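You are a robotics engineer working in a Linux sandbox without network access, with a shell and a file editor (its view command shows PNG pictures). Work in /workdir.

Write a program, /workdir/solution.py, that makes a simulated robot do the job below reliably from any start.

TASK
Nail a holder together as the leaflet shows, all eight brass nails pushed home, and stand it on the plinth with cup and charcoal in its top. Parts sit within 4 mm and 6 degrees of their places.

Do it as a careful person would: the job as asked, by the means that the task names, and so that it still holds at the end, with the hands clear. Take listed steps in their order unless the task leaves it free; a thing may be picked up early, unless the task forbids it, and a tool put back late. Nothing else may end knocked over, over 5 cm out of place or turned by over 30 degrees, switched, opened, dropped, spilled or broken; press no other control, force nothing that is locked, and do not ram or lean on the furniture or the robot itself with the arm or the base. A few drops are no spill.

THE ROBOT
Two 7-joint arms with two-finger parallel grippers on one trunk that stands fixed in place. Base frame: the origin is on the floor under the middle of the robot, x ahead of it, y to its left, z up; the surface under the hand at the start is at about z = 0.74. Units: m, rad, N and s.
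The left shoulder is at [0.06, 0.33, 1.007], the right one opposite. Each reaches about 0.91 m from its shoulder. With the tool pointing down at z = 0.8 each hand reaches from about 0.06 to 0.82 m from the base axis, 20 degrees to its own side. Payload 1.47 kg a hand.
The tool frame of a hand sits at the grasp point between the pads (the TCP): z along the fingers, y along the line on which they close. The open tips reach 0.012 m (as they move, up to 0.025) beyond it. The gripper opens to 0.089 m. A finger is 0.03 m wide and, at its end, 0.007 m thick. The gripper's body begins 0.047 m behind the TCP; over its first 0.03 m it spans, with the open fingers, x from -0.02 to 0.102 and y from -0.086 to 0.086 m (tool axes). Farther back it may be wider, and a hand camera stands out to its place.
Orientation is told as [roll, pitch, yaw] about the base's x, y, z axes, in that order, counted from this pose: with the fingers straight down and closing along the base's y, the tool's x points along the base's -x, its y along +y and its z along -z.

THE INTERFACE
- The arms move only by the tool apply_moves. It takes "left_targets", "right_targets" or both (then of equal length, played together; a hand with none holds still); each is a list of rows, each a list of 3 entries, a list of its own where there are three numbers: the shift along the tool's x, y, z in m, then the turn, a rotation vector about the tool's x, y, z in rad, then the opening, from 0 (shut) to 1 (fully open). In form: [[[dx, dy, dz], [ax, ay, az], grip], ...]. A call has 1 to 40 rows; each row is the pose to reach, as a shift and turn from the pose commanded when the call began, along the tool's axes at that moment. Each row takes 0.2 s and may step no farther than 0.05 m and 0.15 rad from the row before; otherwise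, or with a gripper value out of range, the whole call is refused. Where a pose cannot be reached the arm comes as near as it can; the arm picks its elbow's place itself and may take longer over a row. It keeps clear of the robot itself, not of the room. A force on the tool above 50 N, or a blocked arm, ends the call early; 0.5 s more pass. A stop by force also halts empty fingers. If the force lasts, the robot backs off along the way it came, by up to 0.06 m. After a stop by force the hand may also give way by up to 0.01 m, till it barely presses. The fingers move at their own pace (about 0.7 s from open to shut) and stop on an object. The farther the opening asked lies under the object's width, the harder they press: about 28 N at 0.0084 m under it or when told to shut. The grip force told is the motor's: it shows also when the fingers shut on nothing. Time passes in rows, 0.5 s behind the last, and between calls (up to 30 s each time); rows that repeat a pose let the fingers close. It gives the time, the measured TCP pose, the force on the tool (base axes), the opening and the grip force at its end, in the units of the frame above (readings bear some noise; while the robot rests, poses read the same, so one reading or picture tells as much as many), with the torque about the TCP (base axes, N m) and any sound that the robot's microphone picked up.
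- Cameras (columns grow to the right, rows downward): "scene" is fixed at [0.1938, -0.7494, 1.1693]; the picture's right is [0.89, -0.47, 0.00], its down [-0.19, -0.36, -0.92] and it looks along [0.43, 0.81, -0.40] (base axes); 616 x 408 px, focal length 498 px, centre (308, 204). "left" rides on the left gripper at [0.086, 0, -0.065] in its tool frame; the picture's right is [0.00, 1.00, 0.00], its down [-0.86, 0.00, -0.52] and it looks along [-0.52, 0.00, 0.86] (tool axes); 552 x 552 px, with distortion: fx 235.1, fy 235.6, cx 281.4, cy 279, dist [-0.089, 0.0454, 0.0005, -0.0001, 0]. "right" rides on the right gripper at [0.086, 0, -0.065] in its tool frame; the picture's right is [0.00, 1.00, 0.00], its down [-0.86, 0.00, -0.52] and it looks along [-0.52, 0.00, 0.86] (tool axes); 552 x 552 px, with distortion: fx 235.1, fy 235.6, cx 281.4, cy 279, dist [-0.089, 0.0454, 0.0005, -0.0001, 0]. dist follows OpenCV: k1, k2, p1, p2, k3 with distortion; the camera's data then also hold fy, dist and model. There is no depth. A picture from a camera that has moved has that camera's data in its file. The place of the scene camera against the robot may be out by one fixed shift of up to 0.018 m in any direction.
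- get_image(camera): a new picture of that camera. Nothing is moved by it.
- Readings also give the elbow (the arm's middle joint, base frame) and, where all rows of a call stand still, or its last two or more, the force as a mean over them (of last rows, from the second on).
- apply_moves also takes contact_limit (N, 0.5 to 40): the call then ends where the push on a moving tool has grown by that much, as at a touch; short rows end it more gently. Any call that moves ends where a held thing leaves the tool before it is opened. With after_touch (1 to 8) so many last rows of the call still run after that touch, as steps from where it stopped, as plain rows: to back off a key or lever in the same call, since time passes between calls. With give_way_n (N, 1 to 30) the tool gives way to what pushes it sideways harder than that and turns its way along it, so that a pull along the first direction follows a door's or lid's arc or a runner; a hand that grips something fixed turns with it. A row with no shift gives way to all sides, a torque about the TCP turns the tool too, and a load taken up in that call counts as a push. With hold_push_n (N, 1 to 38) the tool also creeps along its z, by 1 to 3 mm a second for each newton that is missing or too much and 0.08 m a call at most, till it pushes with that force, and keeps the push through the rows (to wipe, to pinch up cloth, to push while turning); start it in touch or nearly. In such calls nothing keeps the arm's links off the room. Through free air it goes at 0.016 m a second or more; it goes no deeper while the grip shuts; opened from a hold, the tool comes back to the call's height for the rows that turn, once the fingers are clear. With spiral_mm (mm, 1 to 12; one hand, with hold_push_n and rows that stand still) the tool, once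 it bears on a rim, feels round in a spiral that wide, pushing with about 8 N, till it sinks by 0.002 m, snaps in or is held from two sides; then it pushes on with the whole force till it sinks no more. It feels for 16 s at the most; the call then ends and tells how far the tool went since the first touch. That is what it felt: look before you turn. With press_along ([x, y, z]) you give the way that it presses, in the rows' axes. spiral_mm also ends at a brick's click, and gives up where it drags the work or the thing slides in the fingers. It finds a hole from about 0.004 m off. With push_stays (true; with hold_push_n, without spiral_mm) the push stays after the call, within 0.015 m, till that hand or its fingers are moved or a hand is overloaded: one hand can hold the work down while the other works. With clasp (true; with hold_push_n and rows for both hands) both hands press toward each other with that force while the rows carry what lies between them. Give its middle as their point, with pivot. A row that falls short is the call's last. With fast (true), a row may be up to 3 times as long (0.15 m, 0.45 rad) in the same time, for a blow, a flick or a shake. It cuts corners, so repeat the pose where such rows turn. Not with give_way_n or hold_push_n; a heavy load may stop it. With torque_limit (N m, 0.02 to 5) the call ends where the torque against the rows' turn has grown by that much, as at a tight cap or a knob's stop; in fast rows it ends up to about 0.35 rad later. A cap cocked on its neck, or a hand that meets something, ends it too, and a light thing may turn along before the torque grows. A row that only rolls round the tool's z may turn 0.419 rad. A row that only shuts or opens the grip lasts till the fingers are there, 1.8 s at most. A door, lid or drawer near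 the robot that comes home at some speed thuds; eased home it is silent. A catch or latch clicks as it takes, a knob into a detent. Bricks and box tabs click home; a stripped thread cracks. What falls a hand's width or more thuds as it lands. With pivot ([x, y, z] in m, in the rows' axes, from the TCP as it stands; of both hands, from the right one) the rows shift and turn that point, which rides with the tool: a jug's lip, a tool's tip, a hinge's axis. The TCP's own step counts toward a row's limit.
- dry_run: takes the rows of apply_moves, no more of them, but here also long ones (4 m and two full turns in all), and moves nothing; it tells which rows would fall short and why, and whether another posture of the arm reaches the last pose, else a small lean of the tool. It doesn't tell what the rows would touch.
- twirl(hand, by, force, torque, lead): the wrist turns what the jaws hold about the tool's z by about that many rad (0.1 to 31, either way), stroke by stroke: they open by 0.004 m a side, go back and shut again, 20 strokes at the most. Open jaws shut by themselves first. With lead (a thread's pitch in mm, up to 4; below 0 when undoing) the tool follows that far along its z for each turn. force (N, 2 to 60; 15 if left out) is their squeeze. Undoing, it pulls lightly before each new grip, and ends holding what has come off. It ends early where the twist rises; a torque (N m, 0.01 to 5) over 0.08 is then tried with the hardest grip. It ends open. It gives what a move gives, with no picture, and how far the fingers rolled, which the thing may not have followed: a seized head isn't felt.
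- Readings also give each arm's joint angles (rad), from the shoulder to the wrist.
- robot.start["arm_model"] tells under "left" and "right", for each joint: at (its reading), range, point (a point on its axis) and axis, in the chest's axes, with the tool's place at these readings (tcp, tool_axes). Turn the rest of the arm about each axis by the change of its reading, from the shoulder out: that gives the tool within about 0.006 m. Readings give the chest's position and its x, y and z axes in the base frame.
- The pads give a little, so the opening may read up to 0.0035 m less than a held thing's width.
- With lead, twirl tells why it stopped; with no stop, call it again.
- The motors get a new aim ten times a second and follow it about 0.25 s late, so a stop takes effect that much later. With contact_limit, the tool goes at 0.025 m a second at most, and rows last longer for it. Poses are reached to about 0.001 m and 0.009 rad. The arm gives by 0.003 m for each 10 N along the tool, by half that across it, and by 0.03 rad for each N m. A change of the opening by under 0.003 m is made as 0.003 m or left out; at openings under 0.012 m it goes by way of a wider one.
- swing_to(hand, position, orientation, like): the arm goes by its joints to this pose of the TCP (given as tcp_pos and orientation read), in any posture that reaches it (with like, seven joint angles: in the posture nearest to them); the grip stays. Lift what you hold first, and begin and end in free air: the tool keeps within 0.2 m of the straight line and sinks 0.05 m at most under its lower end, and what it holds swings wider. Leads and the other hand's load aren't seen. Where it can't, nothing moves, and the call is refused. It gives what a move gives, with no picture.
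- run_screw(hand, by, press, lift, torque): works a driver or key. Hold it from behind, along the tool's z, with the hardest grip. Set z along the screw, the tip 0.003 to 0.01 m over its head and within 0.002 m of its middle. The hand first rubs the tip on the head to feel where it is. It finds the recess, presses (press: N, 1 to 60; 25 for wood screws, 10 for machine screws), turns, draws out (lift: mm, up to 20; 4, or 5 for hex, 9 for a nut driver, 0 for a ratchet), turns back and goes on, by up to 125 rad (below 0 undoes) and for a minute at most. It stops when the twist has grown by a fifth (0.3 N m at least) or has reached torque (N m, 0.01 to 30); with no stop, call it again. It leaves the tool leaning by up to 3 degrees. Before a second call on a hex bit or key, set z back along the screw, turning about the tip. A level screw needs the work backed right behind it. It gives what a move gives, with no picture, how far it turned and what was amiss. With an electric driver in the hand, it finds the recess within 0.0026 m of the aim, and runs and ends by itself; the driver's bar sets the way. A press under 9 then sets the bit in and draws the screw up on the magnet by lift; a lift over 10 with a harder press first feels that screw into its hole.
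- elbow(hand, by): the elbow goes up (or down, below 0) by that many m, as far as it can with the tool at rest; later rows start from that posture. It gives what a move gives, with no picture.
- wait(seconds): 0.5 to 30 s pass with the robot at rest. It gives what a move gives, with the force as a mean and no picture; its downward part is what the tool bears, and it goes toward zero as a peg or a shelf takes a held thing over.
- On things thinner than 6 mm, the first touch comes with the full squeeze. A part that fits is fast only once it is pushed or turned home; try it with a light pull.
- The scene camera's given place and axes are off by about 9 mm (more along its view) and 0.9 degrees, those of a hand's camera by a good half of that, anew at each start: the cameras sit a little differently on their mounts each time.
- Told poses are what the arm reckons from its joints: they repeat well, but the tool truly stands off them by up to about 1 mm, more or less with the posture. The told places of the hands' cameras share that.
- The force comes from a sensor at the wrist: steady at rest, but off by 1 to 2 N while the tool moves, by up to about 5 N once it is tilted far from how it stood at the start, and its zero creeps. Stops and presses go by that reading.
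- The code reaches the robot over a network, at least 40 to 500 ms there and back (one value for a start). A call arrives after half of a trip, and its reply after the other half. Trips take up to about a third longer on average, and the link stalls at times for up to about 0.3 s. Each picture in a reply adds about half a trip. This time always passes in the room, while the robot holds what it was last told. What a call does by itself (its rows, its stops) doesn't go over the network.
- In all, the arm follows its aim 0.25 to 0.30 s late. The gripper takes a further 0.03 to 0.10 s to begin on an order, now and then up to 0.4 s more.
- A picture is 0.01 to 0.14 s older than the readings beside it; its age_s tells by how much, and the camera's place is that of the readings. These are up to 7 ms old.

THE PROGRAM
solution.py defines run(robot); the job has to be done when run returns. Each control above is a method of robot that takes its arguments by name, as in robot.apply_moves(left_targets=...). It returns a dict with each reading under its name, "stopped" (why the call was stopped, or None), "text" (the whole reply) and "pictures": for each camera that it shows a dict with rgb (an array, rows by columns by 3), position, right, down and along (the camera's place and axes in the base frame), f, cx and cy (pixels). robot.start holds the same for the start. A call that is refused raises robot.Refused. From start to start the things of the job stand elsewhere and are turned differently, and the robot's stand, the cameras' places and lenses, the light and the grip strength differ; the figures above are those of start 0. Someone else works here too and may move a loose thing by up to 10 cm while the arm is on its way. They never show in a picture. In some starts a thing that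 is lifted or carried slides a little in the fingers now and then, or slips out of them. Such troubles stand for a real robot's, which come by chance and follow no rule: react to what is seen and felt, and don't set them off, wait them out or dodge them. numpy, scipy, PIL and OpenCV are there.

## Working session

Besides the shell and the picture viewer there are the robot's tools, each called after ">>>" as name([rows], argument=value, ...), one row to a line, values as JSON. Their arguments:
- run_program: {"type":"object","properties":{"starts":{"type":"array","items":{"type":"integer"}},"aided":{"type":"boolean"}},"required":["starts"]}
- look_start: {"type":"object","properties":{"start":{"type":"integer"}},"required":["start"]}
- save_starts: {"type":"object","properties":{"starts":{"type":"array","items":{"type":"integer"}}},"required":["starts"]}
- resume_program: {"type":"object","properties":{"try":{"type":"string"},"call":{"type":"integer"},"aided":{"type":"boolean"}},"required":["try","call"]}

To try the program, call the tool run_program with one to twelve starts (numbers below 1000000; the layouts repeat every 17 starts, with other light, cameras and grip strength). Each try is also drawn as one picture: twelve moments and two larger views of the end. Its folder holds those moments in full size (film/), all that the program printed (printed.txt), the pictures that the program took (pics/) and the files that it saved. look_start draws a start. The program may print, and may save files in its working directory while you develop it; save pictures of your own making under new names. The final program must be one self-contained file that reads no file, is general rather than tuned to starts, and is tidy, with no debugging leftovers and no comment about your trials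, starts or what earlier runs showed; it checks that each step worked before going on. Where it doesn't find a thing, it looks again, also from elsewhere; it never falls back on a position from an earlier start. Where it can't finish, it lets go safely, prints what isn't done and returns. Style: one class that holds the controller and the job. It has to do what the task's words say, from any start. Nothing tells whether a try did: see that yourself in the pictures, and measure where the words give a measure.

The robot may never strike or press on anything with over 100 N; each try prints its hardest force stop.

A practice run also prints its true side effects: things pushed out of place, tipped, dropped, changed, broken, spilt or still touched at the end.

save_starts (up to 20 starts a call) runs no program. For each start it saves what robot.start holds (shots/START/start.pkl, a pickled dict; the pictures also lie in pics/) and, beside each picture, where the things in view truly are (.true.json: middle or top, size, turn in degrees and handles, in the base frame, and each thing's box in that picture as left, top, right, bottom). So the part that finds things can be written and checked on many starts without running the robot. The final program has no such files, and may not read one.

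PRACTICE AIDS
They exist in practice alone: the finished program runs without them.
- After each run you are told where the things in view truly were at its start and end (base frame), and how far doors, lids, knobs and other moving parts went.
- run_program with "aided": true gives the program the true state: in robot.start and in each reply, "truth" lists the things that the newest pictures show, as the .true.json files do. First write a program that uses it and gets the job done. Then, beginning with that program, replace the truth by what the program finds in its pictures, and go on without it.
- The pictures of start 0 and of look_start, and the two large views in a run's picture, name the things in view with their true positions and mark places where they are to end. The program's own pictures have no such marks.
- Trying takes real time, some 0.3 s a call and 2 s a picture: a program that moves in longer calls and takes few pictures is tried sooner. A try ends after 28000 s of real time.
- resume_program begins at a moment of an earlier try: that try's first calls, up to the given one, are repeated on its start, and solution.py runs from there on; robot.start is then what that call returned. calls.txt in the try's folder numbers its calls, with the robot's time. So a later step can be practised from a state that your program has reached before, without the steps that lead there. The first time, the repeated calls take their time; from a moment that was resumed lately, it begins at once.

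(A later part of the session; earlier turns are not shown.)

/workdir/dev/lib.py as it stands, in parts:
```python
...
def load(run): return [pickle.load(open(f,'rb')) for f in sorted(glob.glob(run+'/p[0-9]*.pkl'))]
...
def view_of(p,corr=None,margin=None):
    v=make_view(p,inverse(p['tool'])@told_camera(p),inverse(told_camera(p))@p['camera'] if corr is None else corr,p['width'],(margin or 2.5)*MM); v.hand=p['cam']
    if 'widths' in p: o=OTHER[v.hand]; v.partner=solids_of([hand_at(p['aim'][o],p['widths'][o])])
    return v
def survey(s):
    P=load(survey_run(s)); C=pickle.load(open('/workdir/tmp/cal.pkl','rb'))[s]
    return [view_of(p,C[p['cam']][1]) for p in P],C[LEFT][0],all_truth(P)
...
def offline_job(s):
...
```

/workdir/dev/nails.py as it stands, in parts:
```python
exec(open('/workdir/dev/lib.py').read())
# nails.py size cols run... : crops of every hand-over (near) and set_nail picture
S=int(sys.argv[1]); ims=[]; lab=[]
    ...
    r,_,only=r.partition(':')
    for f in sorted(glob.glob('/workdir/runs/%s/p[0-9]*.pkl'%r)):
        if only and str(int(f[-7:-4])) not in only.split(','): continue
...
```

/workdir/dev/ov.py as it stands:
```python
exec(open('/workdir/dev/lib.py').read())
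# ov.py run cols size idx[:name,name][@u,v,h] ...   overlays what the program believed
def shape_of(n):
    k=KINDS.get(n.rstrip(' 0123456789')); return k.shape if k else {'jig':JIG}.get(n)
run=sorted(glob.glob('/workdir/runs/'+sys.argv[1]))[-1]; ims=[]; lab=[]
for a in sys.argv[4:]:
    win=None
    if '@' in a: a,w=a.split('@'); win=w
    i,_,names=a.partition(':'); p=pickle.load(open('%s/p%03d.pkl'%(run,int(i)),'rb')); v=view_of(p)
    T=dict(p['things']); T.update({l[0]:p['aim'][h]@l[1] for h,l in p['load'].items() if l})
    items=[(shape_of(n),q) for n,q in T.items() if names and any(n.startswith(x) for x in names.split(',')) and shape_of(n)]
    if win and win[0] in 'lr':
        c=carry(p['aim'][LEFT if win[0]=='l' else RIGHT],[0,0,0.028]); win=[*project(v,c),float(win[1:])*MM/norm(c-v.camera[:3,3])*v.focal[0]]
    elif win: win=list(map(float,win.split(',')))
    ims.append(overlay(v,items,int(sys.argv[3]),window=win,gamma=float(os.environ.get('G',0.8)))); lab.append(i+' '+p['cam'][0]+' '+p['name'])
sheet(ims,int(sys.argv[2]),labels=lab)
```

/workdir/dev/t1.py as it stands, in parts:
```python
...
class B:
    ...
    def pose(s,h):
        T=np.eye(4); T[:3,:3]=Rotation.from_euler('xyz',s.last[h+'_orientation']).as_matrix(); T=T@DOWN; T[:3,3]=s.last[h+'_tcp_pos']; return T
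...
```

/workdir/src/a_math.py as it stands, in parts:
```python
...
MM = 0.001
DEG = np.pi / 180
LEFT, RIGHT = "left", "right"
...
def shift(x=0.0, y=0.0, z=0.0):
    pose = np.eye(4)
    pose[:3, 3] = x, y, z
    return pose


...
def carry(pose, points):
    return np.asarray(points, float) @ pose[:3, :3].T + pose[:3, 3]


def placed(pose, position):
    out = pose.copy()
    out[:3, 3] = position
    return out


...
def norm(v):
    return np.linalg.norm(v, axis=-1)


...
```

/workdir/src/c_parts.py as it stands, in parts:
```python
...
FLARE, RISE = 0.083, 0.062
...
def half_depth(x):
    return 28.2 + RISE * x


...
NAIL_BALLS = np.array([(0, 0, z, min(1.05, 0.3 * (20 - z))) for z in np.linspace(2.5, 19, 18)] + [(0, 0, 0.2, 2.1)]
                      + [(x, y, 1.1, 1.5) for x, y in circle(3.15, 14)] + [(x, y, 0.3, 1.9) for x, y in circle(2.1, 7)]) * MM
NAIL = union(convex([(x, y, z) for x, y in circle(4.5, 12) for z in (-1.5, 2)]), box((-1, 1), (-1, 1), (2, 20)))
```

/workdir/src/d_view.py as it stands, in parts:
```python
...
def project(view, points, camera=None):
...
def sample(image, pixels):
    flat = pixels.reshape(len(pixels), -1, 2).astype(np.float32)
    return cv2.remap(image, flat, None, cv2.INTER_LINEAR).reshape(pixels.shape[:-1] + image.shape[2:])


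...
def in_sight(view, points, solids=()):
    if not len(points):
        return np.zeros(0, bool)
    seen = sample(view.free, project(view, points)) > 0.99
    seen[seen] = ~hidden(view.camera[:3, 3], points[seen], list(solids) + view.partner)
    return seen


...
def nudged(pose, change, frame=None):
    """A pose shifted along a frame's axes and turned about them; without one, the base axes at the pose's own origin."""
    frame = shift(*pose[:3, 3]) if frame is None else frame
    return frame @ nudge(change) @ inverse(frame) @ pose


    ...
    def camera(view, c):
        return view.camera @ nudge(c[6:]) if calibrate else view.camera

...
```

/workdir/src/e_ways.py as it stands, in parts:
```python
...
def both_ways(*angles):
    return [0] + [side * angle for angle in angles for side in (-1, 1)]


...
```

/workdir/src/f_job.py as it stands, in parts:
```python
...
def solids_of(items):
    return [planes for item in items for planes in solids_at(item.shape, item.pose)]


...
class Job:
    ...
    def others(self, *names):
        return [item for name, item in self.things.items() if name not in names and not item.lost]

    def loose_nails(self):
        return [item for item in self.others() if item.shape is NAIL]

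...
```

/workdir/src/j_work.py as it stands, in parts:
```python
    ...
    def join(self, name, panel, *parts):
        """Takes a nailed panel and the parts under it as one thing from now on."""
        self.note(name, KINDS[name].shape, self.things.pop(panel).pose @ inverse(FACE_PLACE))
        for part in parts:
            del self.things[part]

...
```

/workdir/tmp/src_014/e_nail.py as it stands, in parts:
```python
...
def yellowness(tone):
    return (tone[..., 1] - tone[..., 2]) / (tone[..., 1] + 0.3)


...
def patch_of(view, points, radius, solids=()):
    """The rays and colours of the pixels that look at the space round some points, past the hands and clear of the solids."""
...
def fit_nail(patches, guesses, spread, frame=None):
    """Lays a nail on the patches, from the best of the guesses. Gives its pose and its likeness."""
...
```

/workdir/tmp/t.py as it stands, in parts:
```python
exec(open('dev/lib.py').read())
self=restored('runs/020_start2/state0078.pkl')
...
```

```bash
cd /workdir && grep -n "=== STEP" runs/020_start8/log.txt | head -20; dev/L 020_start8 128 170 170
```

```text
1:#0 0s === STEP find the things
46:#25 39s === STEP stand side panel 1 in bay A
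71:#42 103s === STEP stand side panel 2 in bay A
98:#61 142s === STEP lay keyhole panel 1 on
123:#78 174s === STEP push nail 1 home in keyhole panel 1
250:#182 394s === STEP push nail 2 home in keyhole panel 1
395:#302 682s === STEP push nail 3 home in keyhole panel 1
438:#334 752s === STEP push nail 4 home in keyhole panel 1
493:#376 846s === STEP 
495:#376 846s === STEP turn it over into bay B
542:#413 936s === STEP lay keyhole panel 2 on
567:#430 969s === STEP push nail 1 home in keyhole panel 2
614:#466 1048s === STEP push nail 2 home in keyhole panel 2
657:#498 1120s === STEP push nail 3 home in keyhole panel 2
700:#530 1191s === STEP push nail 4 home in keyhole panel 2
#128 278s swing l <[428.9 435.9 930.1] [0.3 -0.1 -107.2]> e [-0.1 0 0.1] F [0 -0.5 0.1] w 88.7 0 q [-0.2 -0.2 -0 2.4 -0 1 1]
#129 278s pic 40 l look<looks_at
#130 281s swing l <[582.3 482.2 951.4] [-0.1 -0.1 127.7]> e [0.6 -0.1 -0.3] F [0.2 -0.2 -0.2] w 88.7 0.1 q [-0.2 0.3 -0.1 1.8 0 1.1 -1.2]
#131 281s pic 41 l look<looks_at
#132 284s swing l <[428.9 601.1 932.5] [-0.4 0.1 98.8]> e [-0.2 -0.3 0.2] F [0 0 -0.2] w 88.7 0.1 q [0.3 -0 -0.9 2.2 -0 1 -2.1]
#133 284s pic 42 l look<looks_at
#134 288s swing l <[536.1 577.3 927.1] [4.4 11.1 -131.3]> e [0 -0.3 -0.4] F [0 0 0] w 88.7 0.1 q [-0.2 0.1 -0.2 2.1 0 0.7 0.3]
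#135 288s pic 43 l look<looks_at
#136 290s swing l <[690.1 571.5 928.1] [-3.1 11.5 -175.8]> e [0.1 0.1 0.3] F [-0.3 -0.1 -0.1] w 88.7 0.1 q [-0.4 0.6 0 1.4 0 0.9 -0.3]
#137 290s pic 44 l look<looks_at
#137 290s nail 0.1698 0.4633 <[461.1 146.1 744.5] [114.1 90 0]>
#137 290s nail 0.0992 0.7094 <[678.4 518 744.5] [-86.6 90 0]>
#137 290s nail 0.0903 0.2783 <[599.7 10.1 744.5] [164.7 90 0]>
#137 290s TROUBLE a nail isn't to be seen 
#137 290s === STATE 137 trouble
#138 294s swing r <[419.8 -300.5 960.9] [0.1 0.3 -179.9]> e [-0.2 -0.5 0.9] F [-0.3 0.2 0] w 88.7 0 q [0.2 -0.4 -0.1 2.4 -0 1.1 0.1]
#138 294s fetch nail 4 right 0.7549 left 1.5441 <[532 261.1 862.7] [-0.1 3.3 -179.8]>
#139 302s swing r <[450.5 -108.7 1048.4] [0.2 0.8 134.2]> e [-0 0.7 0.1] F [-0.2 -0.1 -0.1] w 88.7 0 q [0.6 -0.1 -0.1 1.9 -0 1.3 1.3]
#140 304s swing r <[407.5 155 834.7] [0.1 0.1 88.2]> e [-0.4 -0.3 -0.8] F [0 -0.5 -0.1] w 88.7 0.1 q [1 0.6 -0 1.7 0 0.9 2.5]
#141 306s move r <[407.9 155.3 805.6] [0 -0 88.3]> e [0 0 0.1] F [-0.2 -0.1 0.4] w 88.7 0
#142 306s pic 45 r take<fetch
#142 306s refit nail 4 0.9577 <[407.8 133.5 744.5] [179.5 90 -90.6]> by [0.5463 0.6882 0.0009] [-0.0029 0.0001 1.5859] True
#143 307s move r <[407.8 156.5 805.5] [0 -0 89.9]> e [-0 0.5 0] F [0 0 -0.1] w 7.1 0
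#144 311s move r <[407.7 156 764.5] [0 -0 89.9]> e [-0.1 0 2] F [0 0.1 0.6] w 7.1 0 stopped in row 10 (right hand): CONTACT
#145 312s move r <[407.6 156 764.5] [0 -0 89.9]> e [-0.2 0 0] F [-0.2 0.1 0.2] w 1.9 23.3
#146 315s move r <[407.8 156 805.4] [0 -0 89.9]> e [-0 0 -0.1] F [0 -0.2 -0.1] w 1.9 23.1
#147 318s move l <[690.1 571.4 928] [-3.1 11.6 -175.7]> e [0.1 0 0.2] F [-0.2 -0.2 -0.1] w 15.5 0.1
#148 322s swing r <[450.5 151.7 971.6] [-14.9 -12.3 99.5]> e [-0.1 1 -0.8] F [-0.2 0 -0.1] w 1.9 23.4 q [0.9 0.3 -0 1.8 -0 0.7 2.3]
#149 325s swing r <[694 -219.3 846.8] [-28.7 -5 122.2]> e [0.5 -0 0.2] F [-0.3 -0.2 0] w 1.9 23.2 q [-0.3 0.5 0.4 1.9 0.2 0.3 0.9]
#150 328s swing r <[519.7 -140.3 931.9] [25.7 42.3 -80.2]> e [-0.5 -0 -0.4] F [0 0.1 0.2] w 1.9 23 q [-1.4 0.8 1.6 2.5 -0.5 0.2 -1.1]
#151 330s swing r <[523.8 -110.5 837.5] [20.9 43.3 -75.4]> e [0.6 -0 -0.4] F [-0.4 -0.1 0.4] w 1.9 22.8 q [-1.1 1 1.3 2.4 -0.5 0.2 -1.3]
#152 334s swing l <[653.6 557.2 1046.5] [-3.1 11.6 -175.7]> e [0.6 -0.4 -1.8] F [0 -0.5 0.2] w 15.5 0 q [-0.4 0.4 0 1.4 0 1.2 -0.3]
#153 337s swing l <[655.8 272.8 940.3] [-11.5 15.7 88.8]> e [0.2 -0.6 -0] F [0.2 -0.2 -0.3] w 15.5 0 q [-0.6 0.4 0.7 1.8 0 0.8 -1.5]
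#154 339s swing l <[548.5 -2 1064.1] [-44.7 -15 0]> e [0.2 0 0.8] F [0 -0.4 -0.3] w 15.5 0.1 q [-1 0.8 1.7 2 -0.4 0.6 -2.5]
#155 341s swing l <[581.5 -24.5 943.3] [-44.9 -15.1 0]> e [0.3 0 -0.1] F [0.2 -0.4 -0.1] w 15.5 0.1 q [-0.7 0.9 1.3 2 -0.5 0.3 -2.5]
#156 342s move l <[581 -24.9 913.7] [-44.9 -15.1 0]> e [-0.2 -0.4 0.3] F [-0.3 -0.4 -0.1] w 15.5 0
#157 342s pic 46 l hand_over<fetch
#158 344s move l <[514 -45.2 873.4] [-44.8 -15.2 0.1]> e [-0.3 0.3 0] F [-0.1 -0.4 -0.3] w 15.5 0
#159 344s pic 47 l hand_over<fetch
#159 344s refit nail 4 0.8932 <[523.2 -78.9 840.8] [159.4 42.9 75.6]> by [1.8999 0.6866 0.1286] [-0 0 -0] True
#160 345s move l <[514.2 -44 874.5] [-44.9 -15.1 0]> e [0 -0 -0.4] F [-0.2 -0.4 -0.2] w 15.5 0.1
#161 348s move l <[519.9 -64.1 854.9] [-44.9 -15.1 0]> e [0.4 0.3 -0] F [-0.3 -0.3 -0.4] w 15.5 0.1
#162 349s move l <[519.9 -64.2 855.1] [-44.9 -15.1 0]> e [0.4 0.2 0.2] F [-0.1 -0.7 0.2] w 8.7 26.9
#163 350s move r <[523.4 -110.3 837.4] [20.8 43.3 -75.4]> e [0.2 0.2 -0.5] F [0 -0.1 0.1] w 8.1 0.1
#164 352s move r <[510.3 -159.7 886.1] [20.9 43.3 -75.4]> e [-0.1 0.3 0.4] F [0 0 0.2] w 8.1 0.1
#165 357s swing l <[481.3 9.6 1036.5] [-55.8 -2.7 13.6]> e [-0.2 -0.3 0.2] F [0.1 -0.4 0] w 8.7 26.9 q [-1.2 0.9 1.8 2.4 -0.5 0.3 -2.1]
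#165 357s refused 3 <[386.8 140.1 831] [-7.4 -21.2 39.3]> [-0.463 -0.3548 1.1726 2.7555 -0.0369 0.3301 -1.7273]
#166 359s swing l <[378.6 30.4 829.6] [-17.7 0.8 19.9]> e [-0.3 0.7 -0] F [-0.2 -0.3 -0.1] w 8.7 26.8 q [-0.8 0.3 1.5 2.6 -0.3 0.3 -1.9]
#166 359s refused 2 <[386.8 140.1 831] [-7.4 -21.2 39.3]> [-0.463 -0.3548 1.1726 2.7555 -0.0369 0.3301 -1.7273]
#167 360s swing l <[372.5 90 803.3] [-7.1 -8.8 28.3]> e [-0.5 0.2 0] F [-0.2 -0.5 -0.2] w 8.7 26.8 q [-0.5 -0 1.2 2.7 -0.2 0.3 -1.8]
#168 362s swing l <[386.9 140.2 830.8] [-7.4 -21.1 39.3]> e [0.1 0.1 -0.2] F [0 -0.7 0] w 8.7 26.8 q [-0.4 -0.3 1.1 2.8 -0.1 0.3 -1.7]
#168 362s swing l <[386.9 140.2 830.8] [-7.4 -21.1 39.3]> e [0.1 0.1 -0.2] F [0 -0.7 0] w 8.7 26.8 q [-0.4 -0.3 1.1 2.8 -0.1 0.3 -1.7]
#168 362s swing l <[386.9 140.2 830.8] [-7.4 -21.1 39.3]> e [0.1 0.1 -0.2] F [0 -0.7 0] w 8.7 26.8 q [-0.4 -0.3 1.1 2.8 -0.1 0.3 -1.7]
#169 365s swing l <[542.4 216.9 1124.9] [10.1 7.1 -170.7]> e [-0.3 0.2 0.1] F [0.1 -0.5 -0.2] w 8.7 27.2 q [-0.3 -0.1 0.4 1.7 0.2 1.3 0.3]
#170 366s swing l <[530.1 268.4 905.6] [0 3.4 -179.6]> e [-0.1 0.3 -0.3] F [-0.6 -0.4 0.1] w 8.7 26.7 q [0.2 0 -0 2.2 -0 0.8 0.1]
```

```bash
cd /workdir && cp -r src tmp/src_020 && cat > dev/t_tilt.py <<'EOF'
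exec(open('dev/lib.py').read())
for r in sys.argv[1:]:
    for f in sorted(glob.glob('/workdir/runs/%s/p[0-9]*.pkl'%r)):
        p=pickle.load(open(f,'rb'))
        if not p['name'].startswith('set_nail'): continue
        v=view_of(p); h=p['cam']; tool=v.tool; L=p['load'][h][1]; pose=tool@L; frame=tool@shift(*L[:3,3])
        patches=[patch_of(v,carry(pose,NAIL_BALLS[:,:3]),13*MM,[])]
        t=time.time()
        steps=list(itertools.product(both_ways(3*MM,6*MM),[0],[0],np.array(both_ways(10,20,30))*DEG,[0],[0]))
        a,la=fit_nail(patches,[nudged(pose,s,frame) for s in steps],[0.01,0.002,0,0.3,0,0],frame)
        fr=placed(frame,a[:3,3])
        b,lb=fit_nail(patches,[nudged(a,[0,0,0,0,y*DEG,0],fr) for y in both_ways(8,16,24)],[0.01,0.002,0,0.3,0.3,0],fr)
        def d(x):
            z=x[:3,2]@tool[:3,:3]; z0=L[:3,2]
            return '%s tx %5.1f ty %5.1f'%((((x[:3,3]-pose[:3,3])@tool[:3,:3])[:2]/MM).round(1),-np.arcsin(z[1])/DEG,(np.arctan2(z[0],z[2])-np.arctan2(z0[0],z0[2]))/DEG)
        print(r[9:],int(f[-7:-4]),h[0],'w%.1f'%(p['width']/MM),'lean %d'%round(np.arcsin(L[0,2])/DEG),d(a),'%.2f |'%la,d(b),'%.2f'%lb,flush=True)
EOF
dev/T dev/t_tilt.py 020_start2 020_start5 020_start16 020_start4 -- 020_start8 020_start12 020_start6 020_start0
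```

```text
2 31 l w8.8 lean 0 [-0.2  0. ] tx   0.2 ty  -0.0 0.72 | [-0.2  0. ] tx   0.5 ty   3.4 0.72
2 41 l w8.8 lean 0 [0.1 0.1] tx   0.8 ty  -0.0 0.55 | [0.1 0.2] tx   1.2 ty  -3.8 0.54
2 51 l w8.8 lean 0 [0.4 0. ] tx   1.4 ty  -0.0 0.79 | [0.6 0.1] tx   1.4 ty  -5.7 0.79
2 73 l w8.8 lean 0 [1.2 0.1] tx   0.8 ty  -0.0 0.78 | [1.4 0.1] tx   0.6 ty  -6.8 0.78
2 92 l w9.2 lean 0 [0.3 0.1] tx  12.8 ty  -0.0 0.75 | [0.4 0.1] tx  12.0 ty  -5.2 0.74
2 93 l w9.2 lean 0 [0.1 0.5] tx  12.4 ty  -0.0 0.74 | [0.2 0.5] tx  11.5 ty  -5.1 0.74
2 102 l w8.8 lean 0 [0.2 0.3] tx   1.1 ty  -0.0 0.83 | [0.4 0.3] tx   1.0 ty  -6.3 0.83
2 112 l w8.8 lean 0 [-0.5  0. ] tx  -9.8 ty  -0.0 0.73 | [-0.4  0. ] tx  -9.4 ty  -2.9 0.73
2 113 l w8.8 lean 0 [ 0.2 -0.7] tx  -7.7 ty  -0.0 0.74 | [ 0.4 -0.8] tx  -8.2 ty  -3.7 0.75
5 25 l w8.8 lean 0 [-0.8 -0.4] tx  -0.6 ty  -0.0 0.77 | [-0.7 -0.4] tx  -0.6 ty  -2.3 0.77
5 35 l w8.8 lean 0 [-1.1  0. ] tx   1.1 ty  -0.0 0.54 | [-0.8  0. ] tx   1.5 ty  -8.2 0.54
5 39 l w9.2 lean 0 [-0.4 -0.5] tx -13.6 ty  -0.0 0.82 | [-0.3 -0.5] tx -12.9 ty  -3.3 0.82
5 40 l w9.2 lean 0 [ 0.1 -1. ] tx -12.8 ty  -0.0 0.84 | [ 0.3 -0.9] tx -12.1 ty  -3.2 0.84
5 66 l w8.8 lean 0 [-0.4 -0.1] tx  -1.0 ty  -0.0 0.79 | [-0.3 -0.1] tx  -1.0 ty   0.1 0.79
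5 78 l w8.8 lean 0 [-0.9 -0.1] tx  -0.6 ty  -0.0 0.80 | [-0.8 -0.1] tx  -0.6 ty  -3.5 0.80
5 126 l w9.2 lean 0 [-0.8 -0.2] tx -14.9 ty  -0.0 0.74 | [-0.8 -0.2] tx -15.7 ty   1.9 0.74
16 37 r w9.1 lean 0 [0.7 0.3] tx  15.2 ty  -0.0 0.81 | [0.8 0.3] tx  14.3 ty  -4.1 0.81
16 38 r w9.1 lean 0 [-0.1  0.9] tx  19.8 ty  -0.0 0.85 | [-0.1  0.8] tx  18.3 ty  -3.4 0.85
16 42 l w8.8 lean 0 [0.3 0.3] tx   0.6 ty  -0.0 0.62 | [0.5 0.3] tx   0.5 ty  -4.3 0.62
4 25 l w8.8 lean 0 [ 0.9 -0.1] tx   0.9 ty  -0.0 0.84 | [ 1.1 -0.1] tx   0.6 ty  -4.3 0.84
4 29 l w8.8 lean 0 [ 0.  -0.3] tx  -1.4 ty  -0.0 0.71 | [ 0.3 -0.3] tx  -1.6 ty  -5.1 0.71
4 33 l w8.8 lean 0 [ 0.6 -0.1] tx   0.6 ty  -0.0 0.81 | [ 0.8 -0.2] tx   0.4 ty  -3.8 0.81
4 37 l w8.8 lean 0 [-0.1 -0. ] tx   0.1 ty  -0.0 0.84 | [ 0.  -0.1] tx  -0.0 ty  -3.5 0.85
4 50 l w8.8 lean 0 [-0.9 -0. ] tx   0.3 ty  -0.0 0.61 | [-0.7 -0.1] tx   0.0 ty  -3.6 0.61
4 60 r w8.8 lean 0 [1.4 0.4] tx   1.5 ty  -0.0 0.81 | [1.6 0.4] tx   1.6 ty  -3.9 0.82
8 48 l w8.7 lean 0 [-0.5 -0.3] tx  -5.5 ty  -0.0 0.70 | [-0.4 -0.6] tx -11.9 ty   3.0 0.67
8 70 l w8.7 lean 0 [-1.1 -0. ] tx  -1.1 ty  -0.0 0.56 | [-0.9 -0. ] tx  -1.3 ty  -4.7 0.56
8 74 l w8.7 lean 0 [-0.1  0.1] tx   1.5 ty  -0.0 0.77 | [0.  0.2] tx   1.4 ty  -4.3 0.77
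8 78 l w8.7 lean 0 [-0.9  0.1] tx  -1.6 ty  -0.0 0.75 | [-0.6  0.1] tx  -1.7 ty  -7.8 0.75
8 91 l w8.7 lean 0 [-0.1 -0. ] tx  -0.3 ty  -0.0 0.77 | [ 0.1 -0.1] tx  -0.8 ty  -6.5 0.78
8 95 l w8.7 lean 0 [-0.8  0. ] tx  -0.8 ty  -0.0 0.77 | [-0.4 -0. ] tx  -1.2 ty -14.0 0.78
8 99 l w8.7 lean 0 [0.3 0.3] tx   0.6 ty  -0.0 0.84 | [0.5 0.4] tx   0.6 ty  -3.0 0.84
12 37 l w8.7 lean 0 [0.7 0.3] tx   0.3 ty  -0.0 0.70 | [0.9 0.3] tx   0.5 ty  -4.9 0.70
12 83 l w8.7 lean 0 [ 0.1 -0.1] tx  -0.2 ty  -0.0 0.61 | [ 0.4 -0.1] tx   0.1 ty  -8.7 0.61
6 25 r w8.8 lean 0 [1.2 0.4] tx   2.2 ty  -0.0 0.81 | [1.4 0.5] tx   1.9 ty  -4.5 0.81
6 29 l w8.8 lean 0 [-3.   0.3] tx  -0.2 ty  -0.0 0.65 | [-2.8  0.3] tx  -0.1 ty  -2.4 0.65
6 33 l w8.8 lean 0 [0.1 0.2] tx   1.4 ty  -0.0 0.77 | [0.3 0.2] tx   1.4 ty  -2.7 0.77
6 37 l w8.8 lean 0 [-2.1  0.6] tx   1.2 ty  -0.0 0.78 | [-1.9  0.6] tx   1.3 ty  -1.7 0.78
6 50 l w8.8 lean 0 [-1.8  0.3] tx   0.8 ty  -0.0 0.67 | [-1.7  0.3] tx   0.8 ty  -2.6 0.67
6 51 l w8.8 lean 0 [-1.   0.1] tx  -1.8 ty  -0.0 0.67 | [-1.1  0.1] tx  -1.8 ty   3.7 0.68
6 55 r w8.8 lean 0 [0.6 0.4] tx   0.8 ty  -0.0 0.78 | [0.8 0.4] tx   0.4 ty  -3.8 0.78
6 59 l w8.8 lean 0 [0.4 0.2] tx   1.0 ty  -0.0 0.74 | [0.5 0.2] tx   1.0 ty  -3.7 0.74
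0 25 l w8.8 lean 0 [-0.6 -0.1] tx  -0.4 ty  -0.0 0.76 | [-0.5 -0.1] tx  -0.4 ty  -2.2 0.76
0 29 l w8.8 lean 0 [-0.5  0.3] tx   0.5 ty  -0.0 0.70 | [-0.2  0.2] tx   0.6 ty  -6.9 0.69
0 33 l w8.8 lean 0 [ 0.  -0.3] tx  -3.3 ty  -0.0 0.85 | [ 0.1 -0.3] tx  -3.2 ty  -2.1 0.85
0 37 l w8.8 lean 0 [-0.7 -0.1] tx  -0.9 ty  -0.0 0.82 | [-0.5 -0.2] tx  -0.6 ty  -4.5 0.82
```

```bash
cd /workdir && cat > dev/t_col.py <<'EOF'
exec(open('dev/lib.py').read())
for s in map(int,sys.argv[1:]):
    V,J,T=survey(s); self=offline_job(s); Th=self.things; sol=solids_of(i for i in self.others('table') if i.shape is not NAIL)
    P={'nail':np.array([n.pose[:3,3] for n in self.loose_nails()]),'table':carry(J,[(-.15,y,0.001) for y in np.linspace(-.3,.3,15)]),'plate':carry(J,[(-.097,y,0.0125) for y in np.linspace(-.14,.14,15)]),
       'bayB':carry(J,[(x,-.075,0.0225-RISE*x) for x in np.linspace(-.05,.05,9)]),
       'face':np.vstack([carry(Th['keyhole panel %d'%k].pose,[(x,y,0.0042) for x in (-.04,.04) for y in (-.02,0,.02)]) for k in (1,2)]),
       'side':np.vstack([carry(Th['side panel %d'%k].pose,[(x*MM,0,(half_depth(x)+.4)*MM) for x in (-30,0,30)]) for k in (1,2)]),
       'block':carry(Th['nail block'].pose,[(x,y,0.0135) for x in (-.03,.03) for y in (-.06,0,.06)]),'plinth':carry(Th['plinth'].pose,[(x,y,0.042) for x in (-.01,.01) for y in (-.01,.01)])}
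    for h in (LEFT,RIGHT):
        o=[]
        for k,p in P.items():
            val=np.concatenate([sample(yellowness(v.tone),project(v,p))[in_sight(v,p,sol)&(norm(p-v.camera[:3,3])<.36)].ravel() for v in V if v.hand==h])
            o.append('%s %5.2f'%(k,np.median(val) if len(val) else np.nan))
        print('%2d'%s,h[0],' '.join(o))
EOF
dev/T dev/t_col.py 0 1 2 3 4 5 -- 8 9 10 12 13 16 2>&1 | grep -v Warn; python3 dev/ov.py 020_start4 3 500 2 5 11
```

```text
 0 l nail  0.30 table  0.03 plate  0.11 bayB  0.09 face  0.12 side  0.09 block  0.15 plinth  0.18
 0 r nail  0.24 table  0.03 plate  0.11 bayB  0.09 face   nan side   nan block  0.14 plinth  0.18
 1 l nail  0.30 table  0.03 plate  0.12 bayB  0.10 face  0.11 side  0.05 block  0.16 plinth   nan
 1 r nail  0.24 table  0.03 plate  0.11 bayB  0.09 face   nan side   nan block  0.14 plinth  0.17
 2 l nail  0.21 table  0.05 plate  0.13 bayB  0.11 face  0.07 side  0.03 block  0.15 plinth   nan
 2 r nail  0.24 table  0.06 plate  0.14 bayB  0.12 face   nan side   nan block  0.16 plinth  0.18
 3 l nail  0.23 table  0.02 plate  0.11 bayB  0.09 face  0.11 side  0.06 block   nan plinth  0.18
 3 r nail  0.25 table  0.02 plate  0.11 bayB  0.09 face   nan side   nan block  0.13 plinth  0.18
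 4 l nail   nan table  0.03 plate  0.11 bayB  0.09 face  0.10 side  0.05 block  0.15 plinth  0.15
 4 r nail  0.29 table  0.05 plate  0.14 bayB  0.11 face   nan side   nan block  0.15 plinth  0.17
 5 l nail  0.28 table  0.02 plate  0.11 bayB  0.09 face  0.07 side  0.02 block   nan plinth   nan
 5 r nail  0.24 table  0.03 plate  0.11 bayB  0.09 face   nan side   nan block  0.13 plinth  0.18
 8 l nail  0.23 table  0.04 plate  0.12 bayB  0.10 face  0.06 side  0.03 block  0.15 plinth   nan
 8 r nail  0.24 table  0.04 plate  0.13 bayB  0.10 face   nan side   nan block  0.15 plinth  0.17
 9 l nail  0.21 table -0.02 plate  0.07 bayB  0.05 face  0.08 side  0.04 block   nan plinth   nan
 9 r nail  0.22 table  0.00 plate  0.09 bayB  0.06 face   nan side   nan block  0.11 plinth  0.16
10 l nail  0.26 table  0.05 plate  0.13 bayB  0.11 face  0.11 side  0.07 block   nan plinth   nan
10 r nail  0.24 table  0.05 plate  0.13 bayB  0.11 face   nan side   nan block  0.15 plinth  0.19
12 l nail  0.22 table -0.01 plate  0.08 bayB  0.06 face  0.01 side  0.00 block  0.11 plinth   nan
12 r nail  0.19 table -0.03 plate  0.06 bayB  0.03 face   nan side  0.01 block  0.08 plinth  0.12
13 l nail  0.23 table  0.02 plate  0.10 bayB  0.08 face  0.09 side  0.03 block   nan plinth   nan
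13 r nail  0.27 table  0.02 plate  0.11 bayB  0.08 face   nan side   nan block  0.12 plinth  0.17
16 l nail  0.18 table  0.00 plate  0.09 bayB  0.07 face  0.08 side  0.04 block  0.13 plinth   nan
16 r nail  0.21 table  0.00 plate  0.09 bayB  0.07 face   nan side   nan block  0.11 plinth  0.17
```

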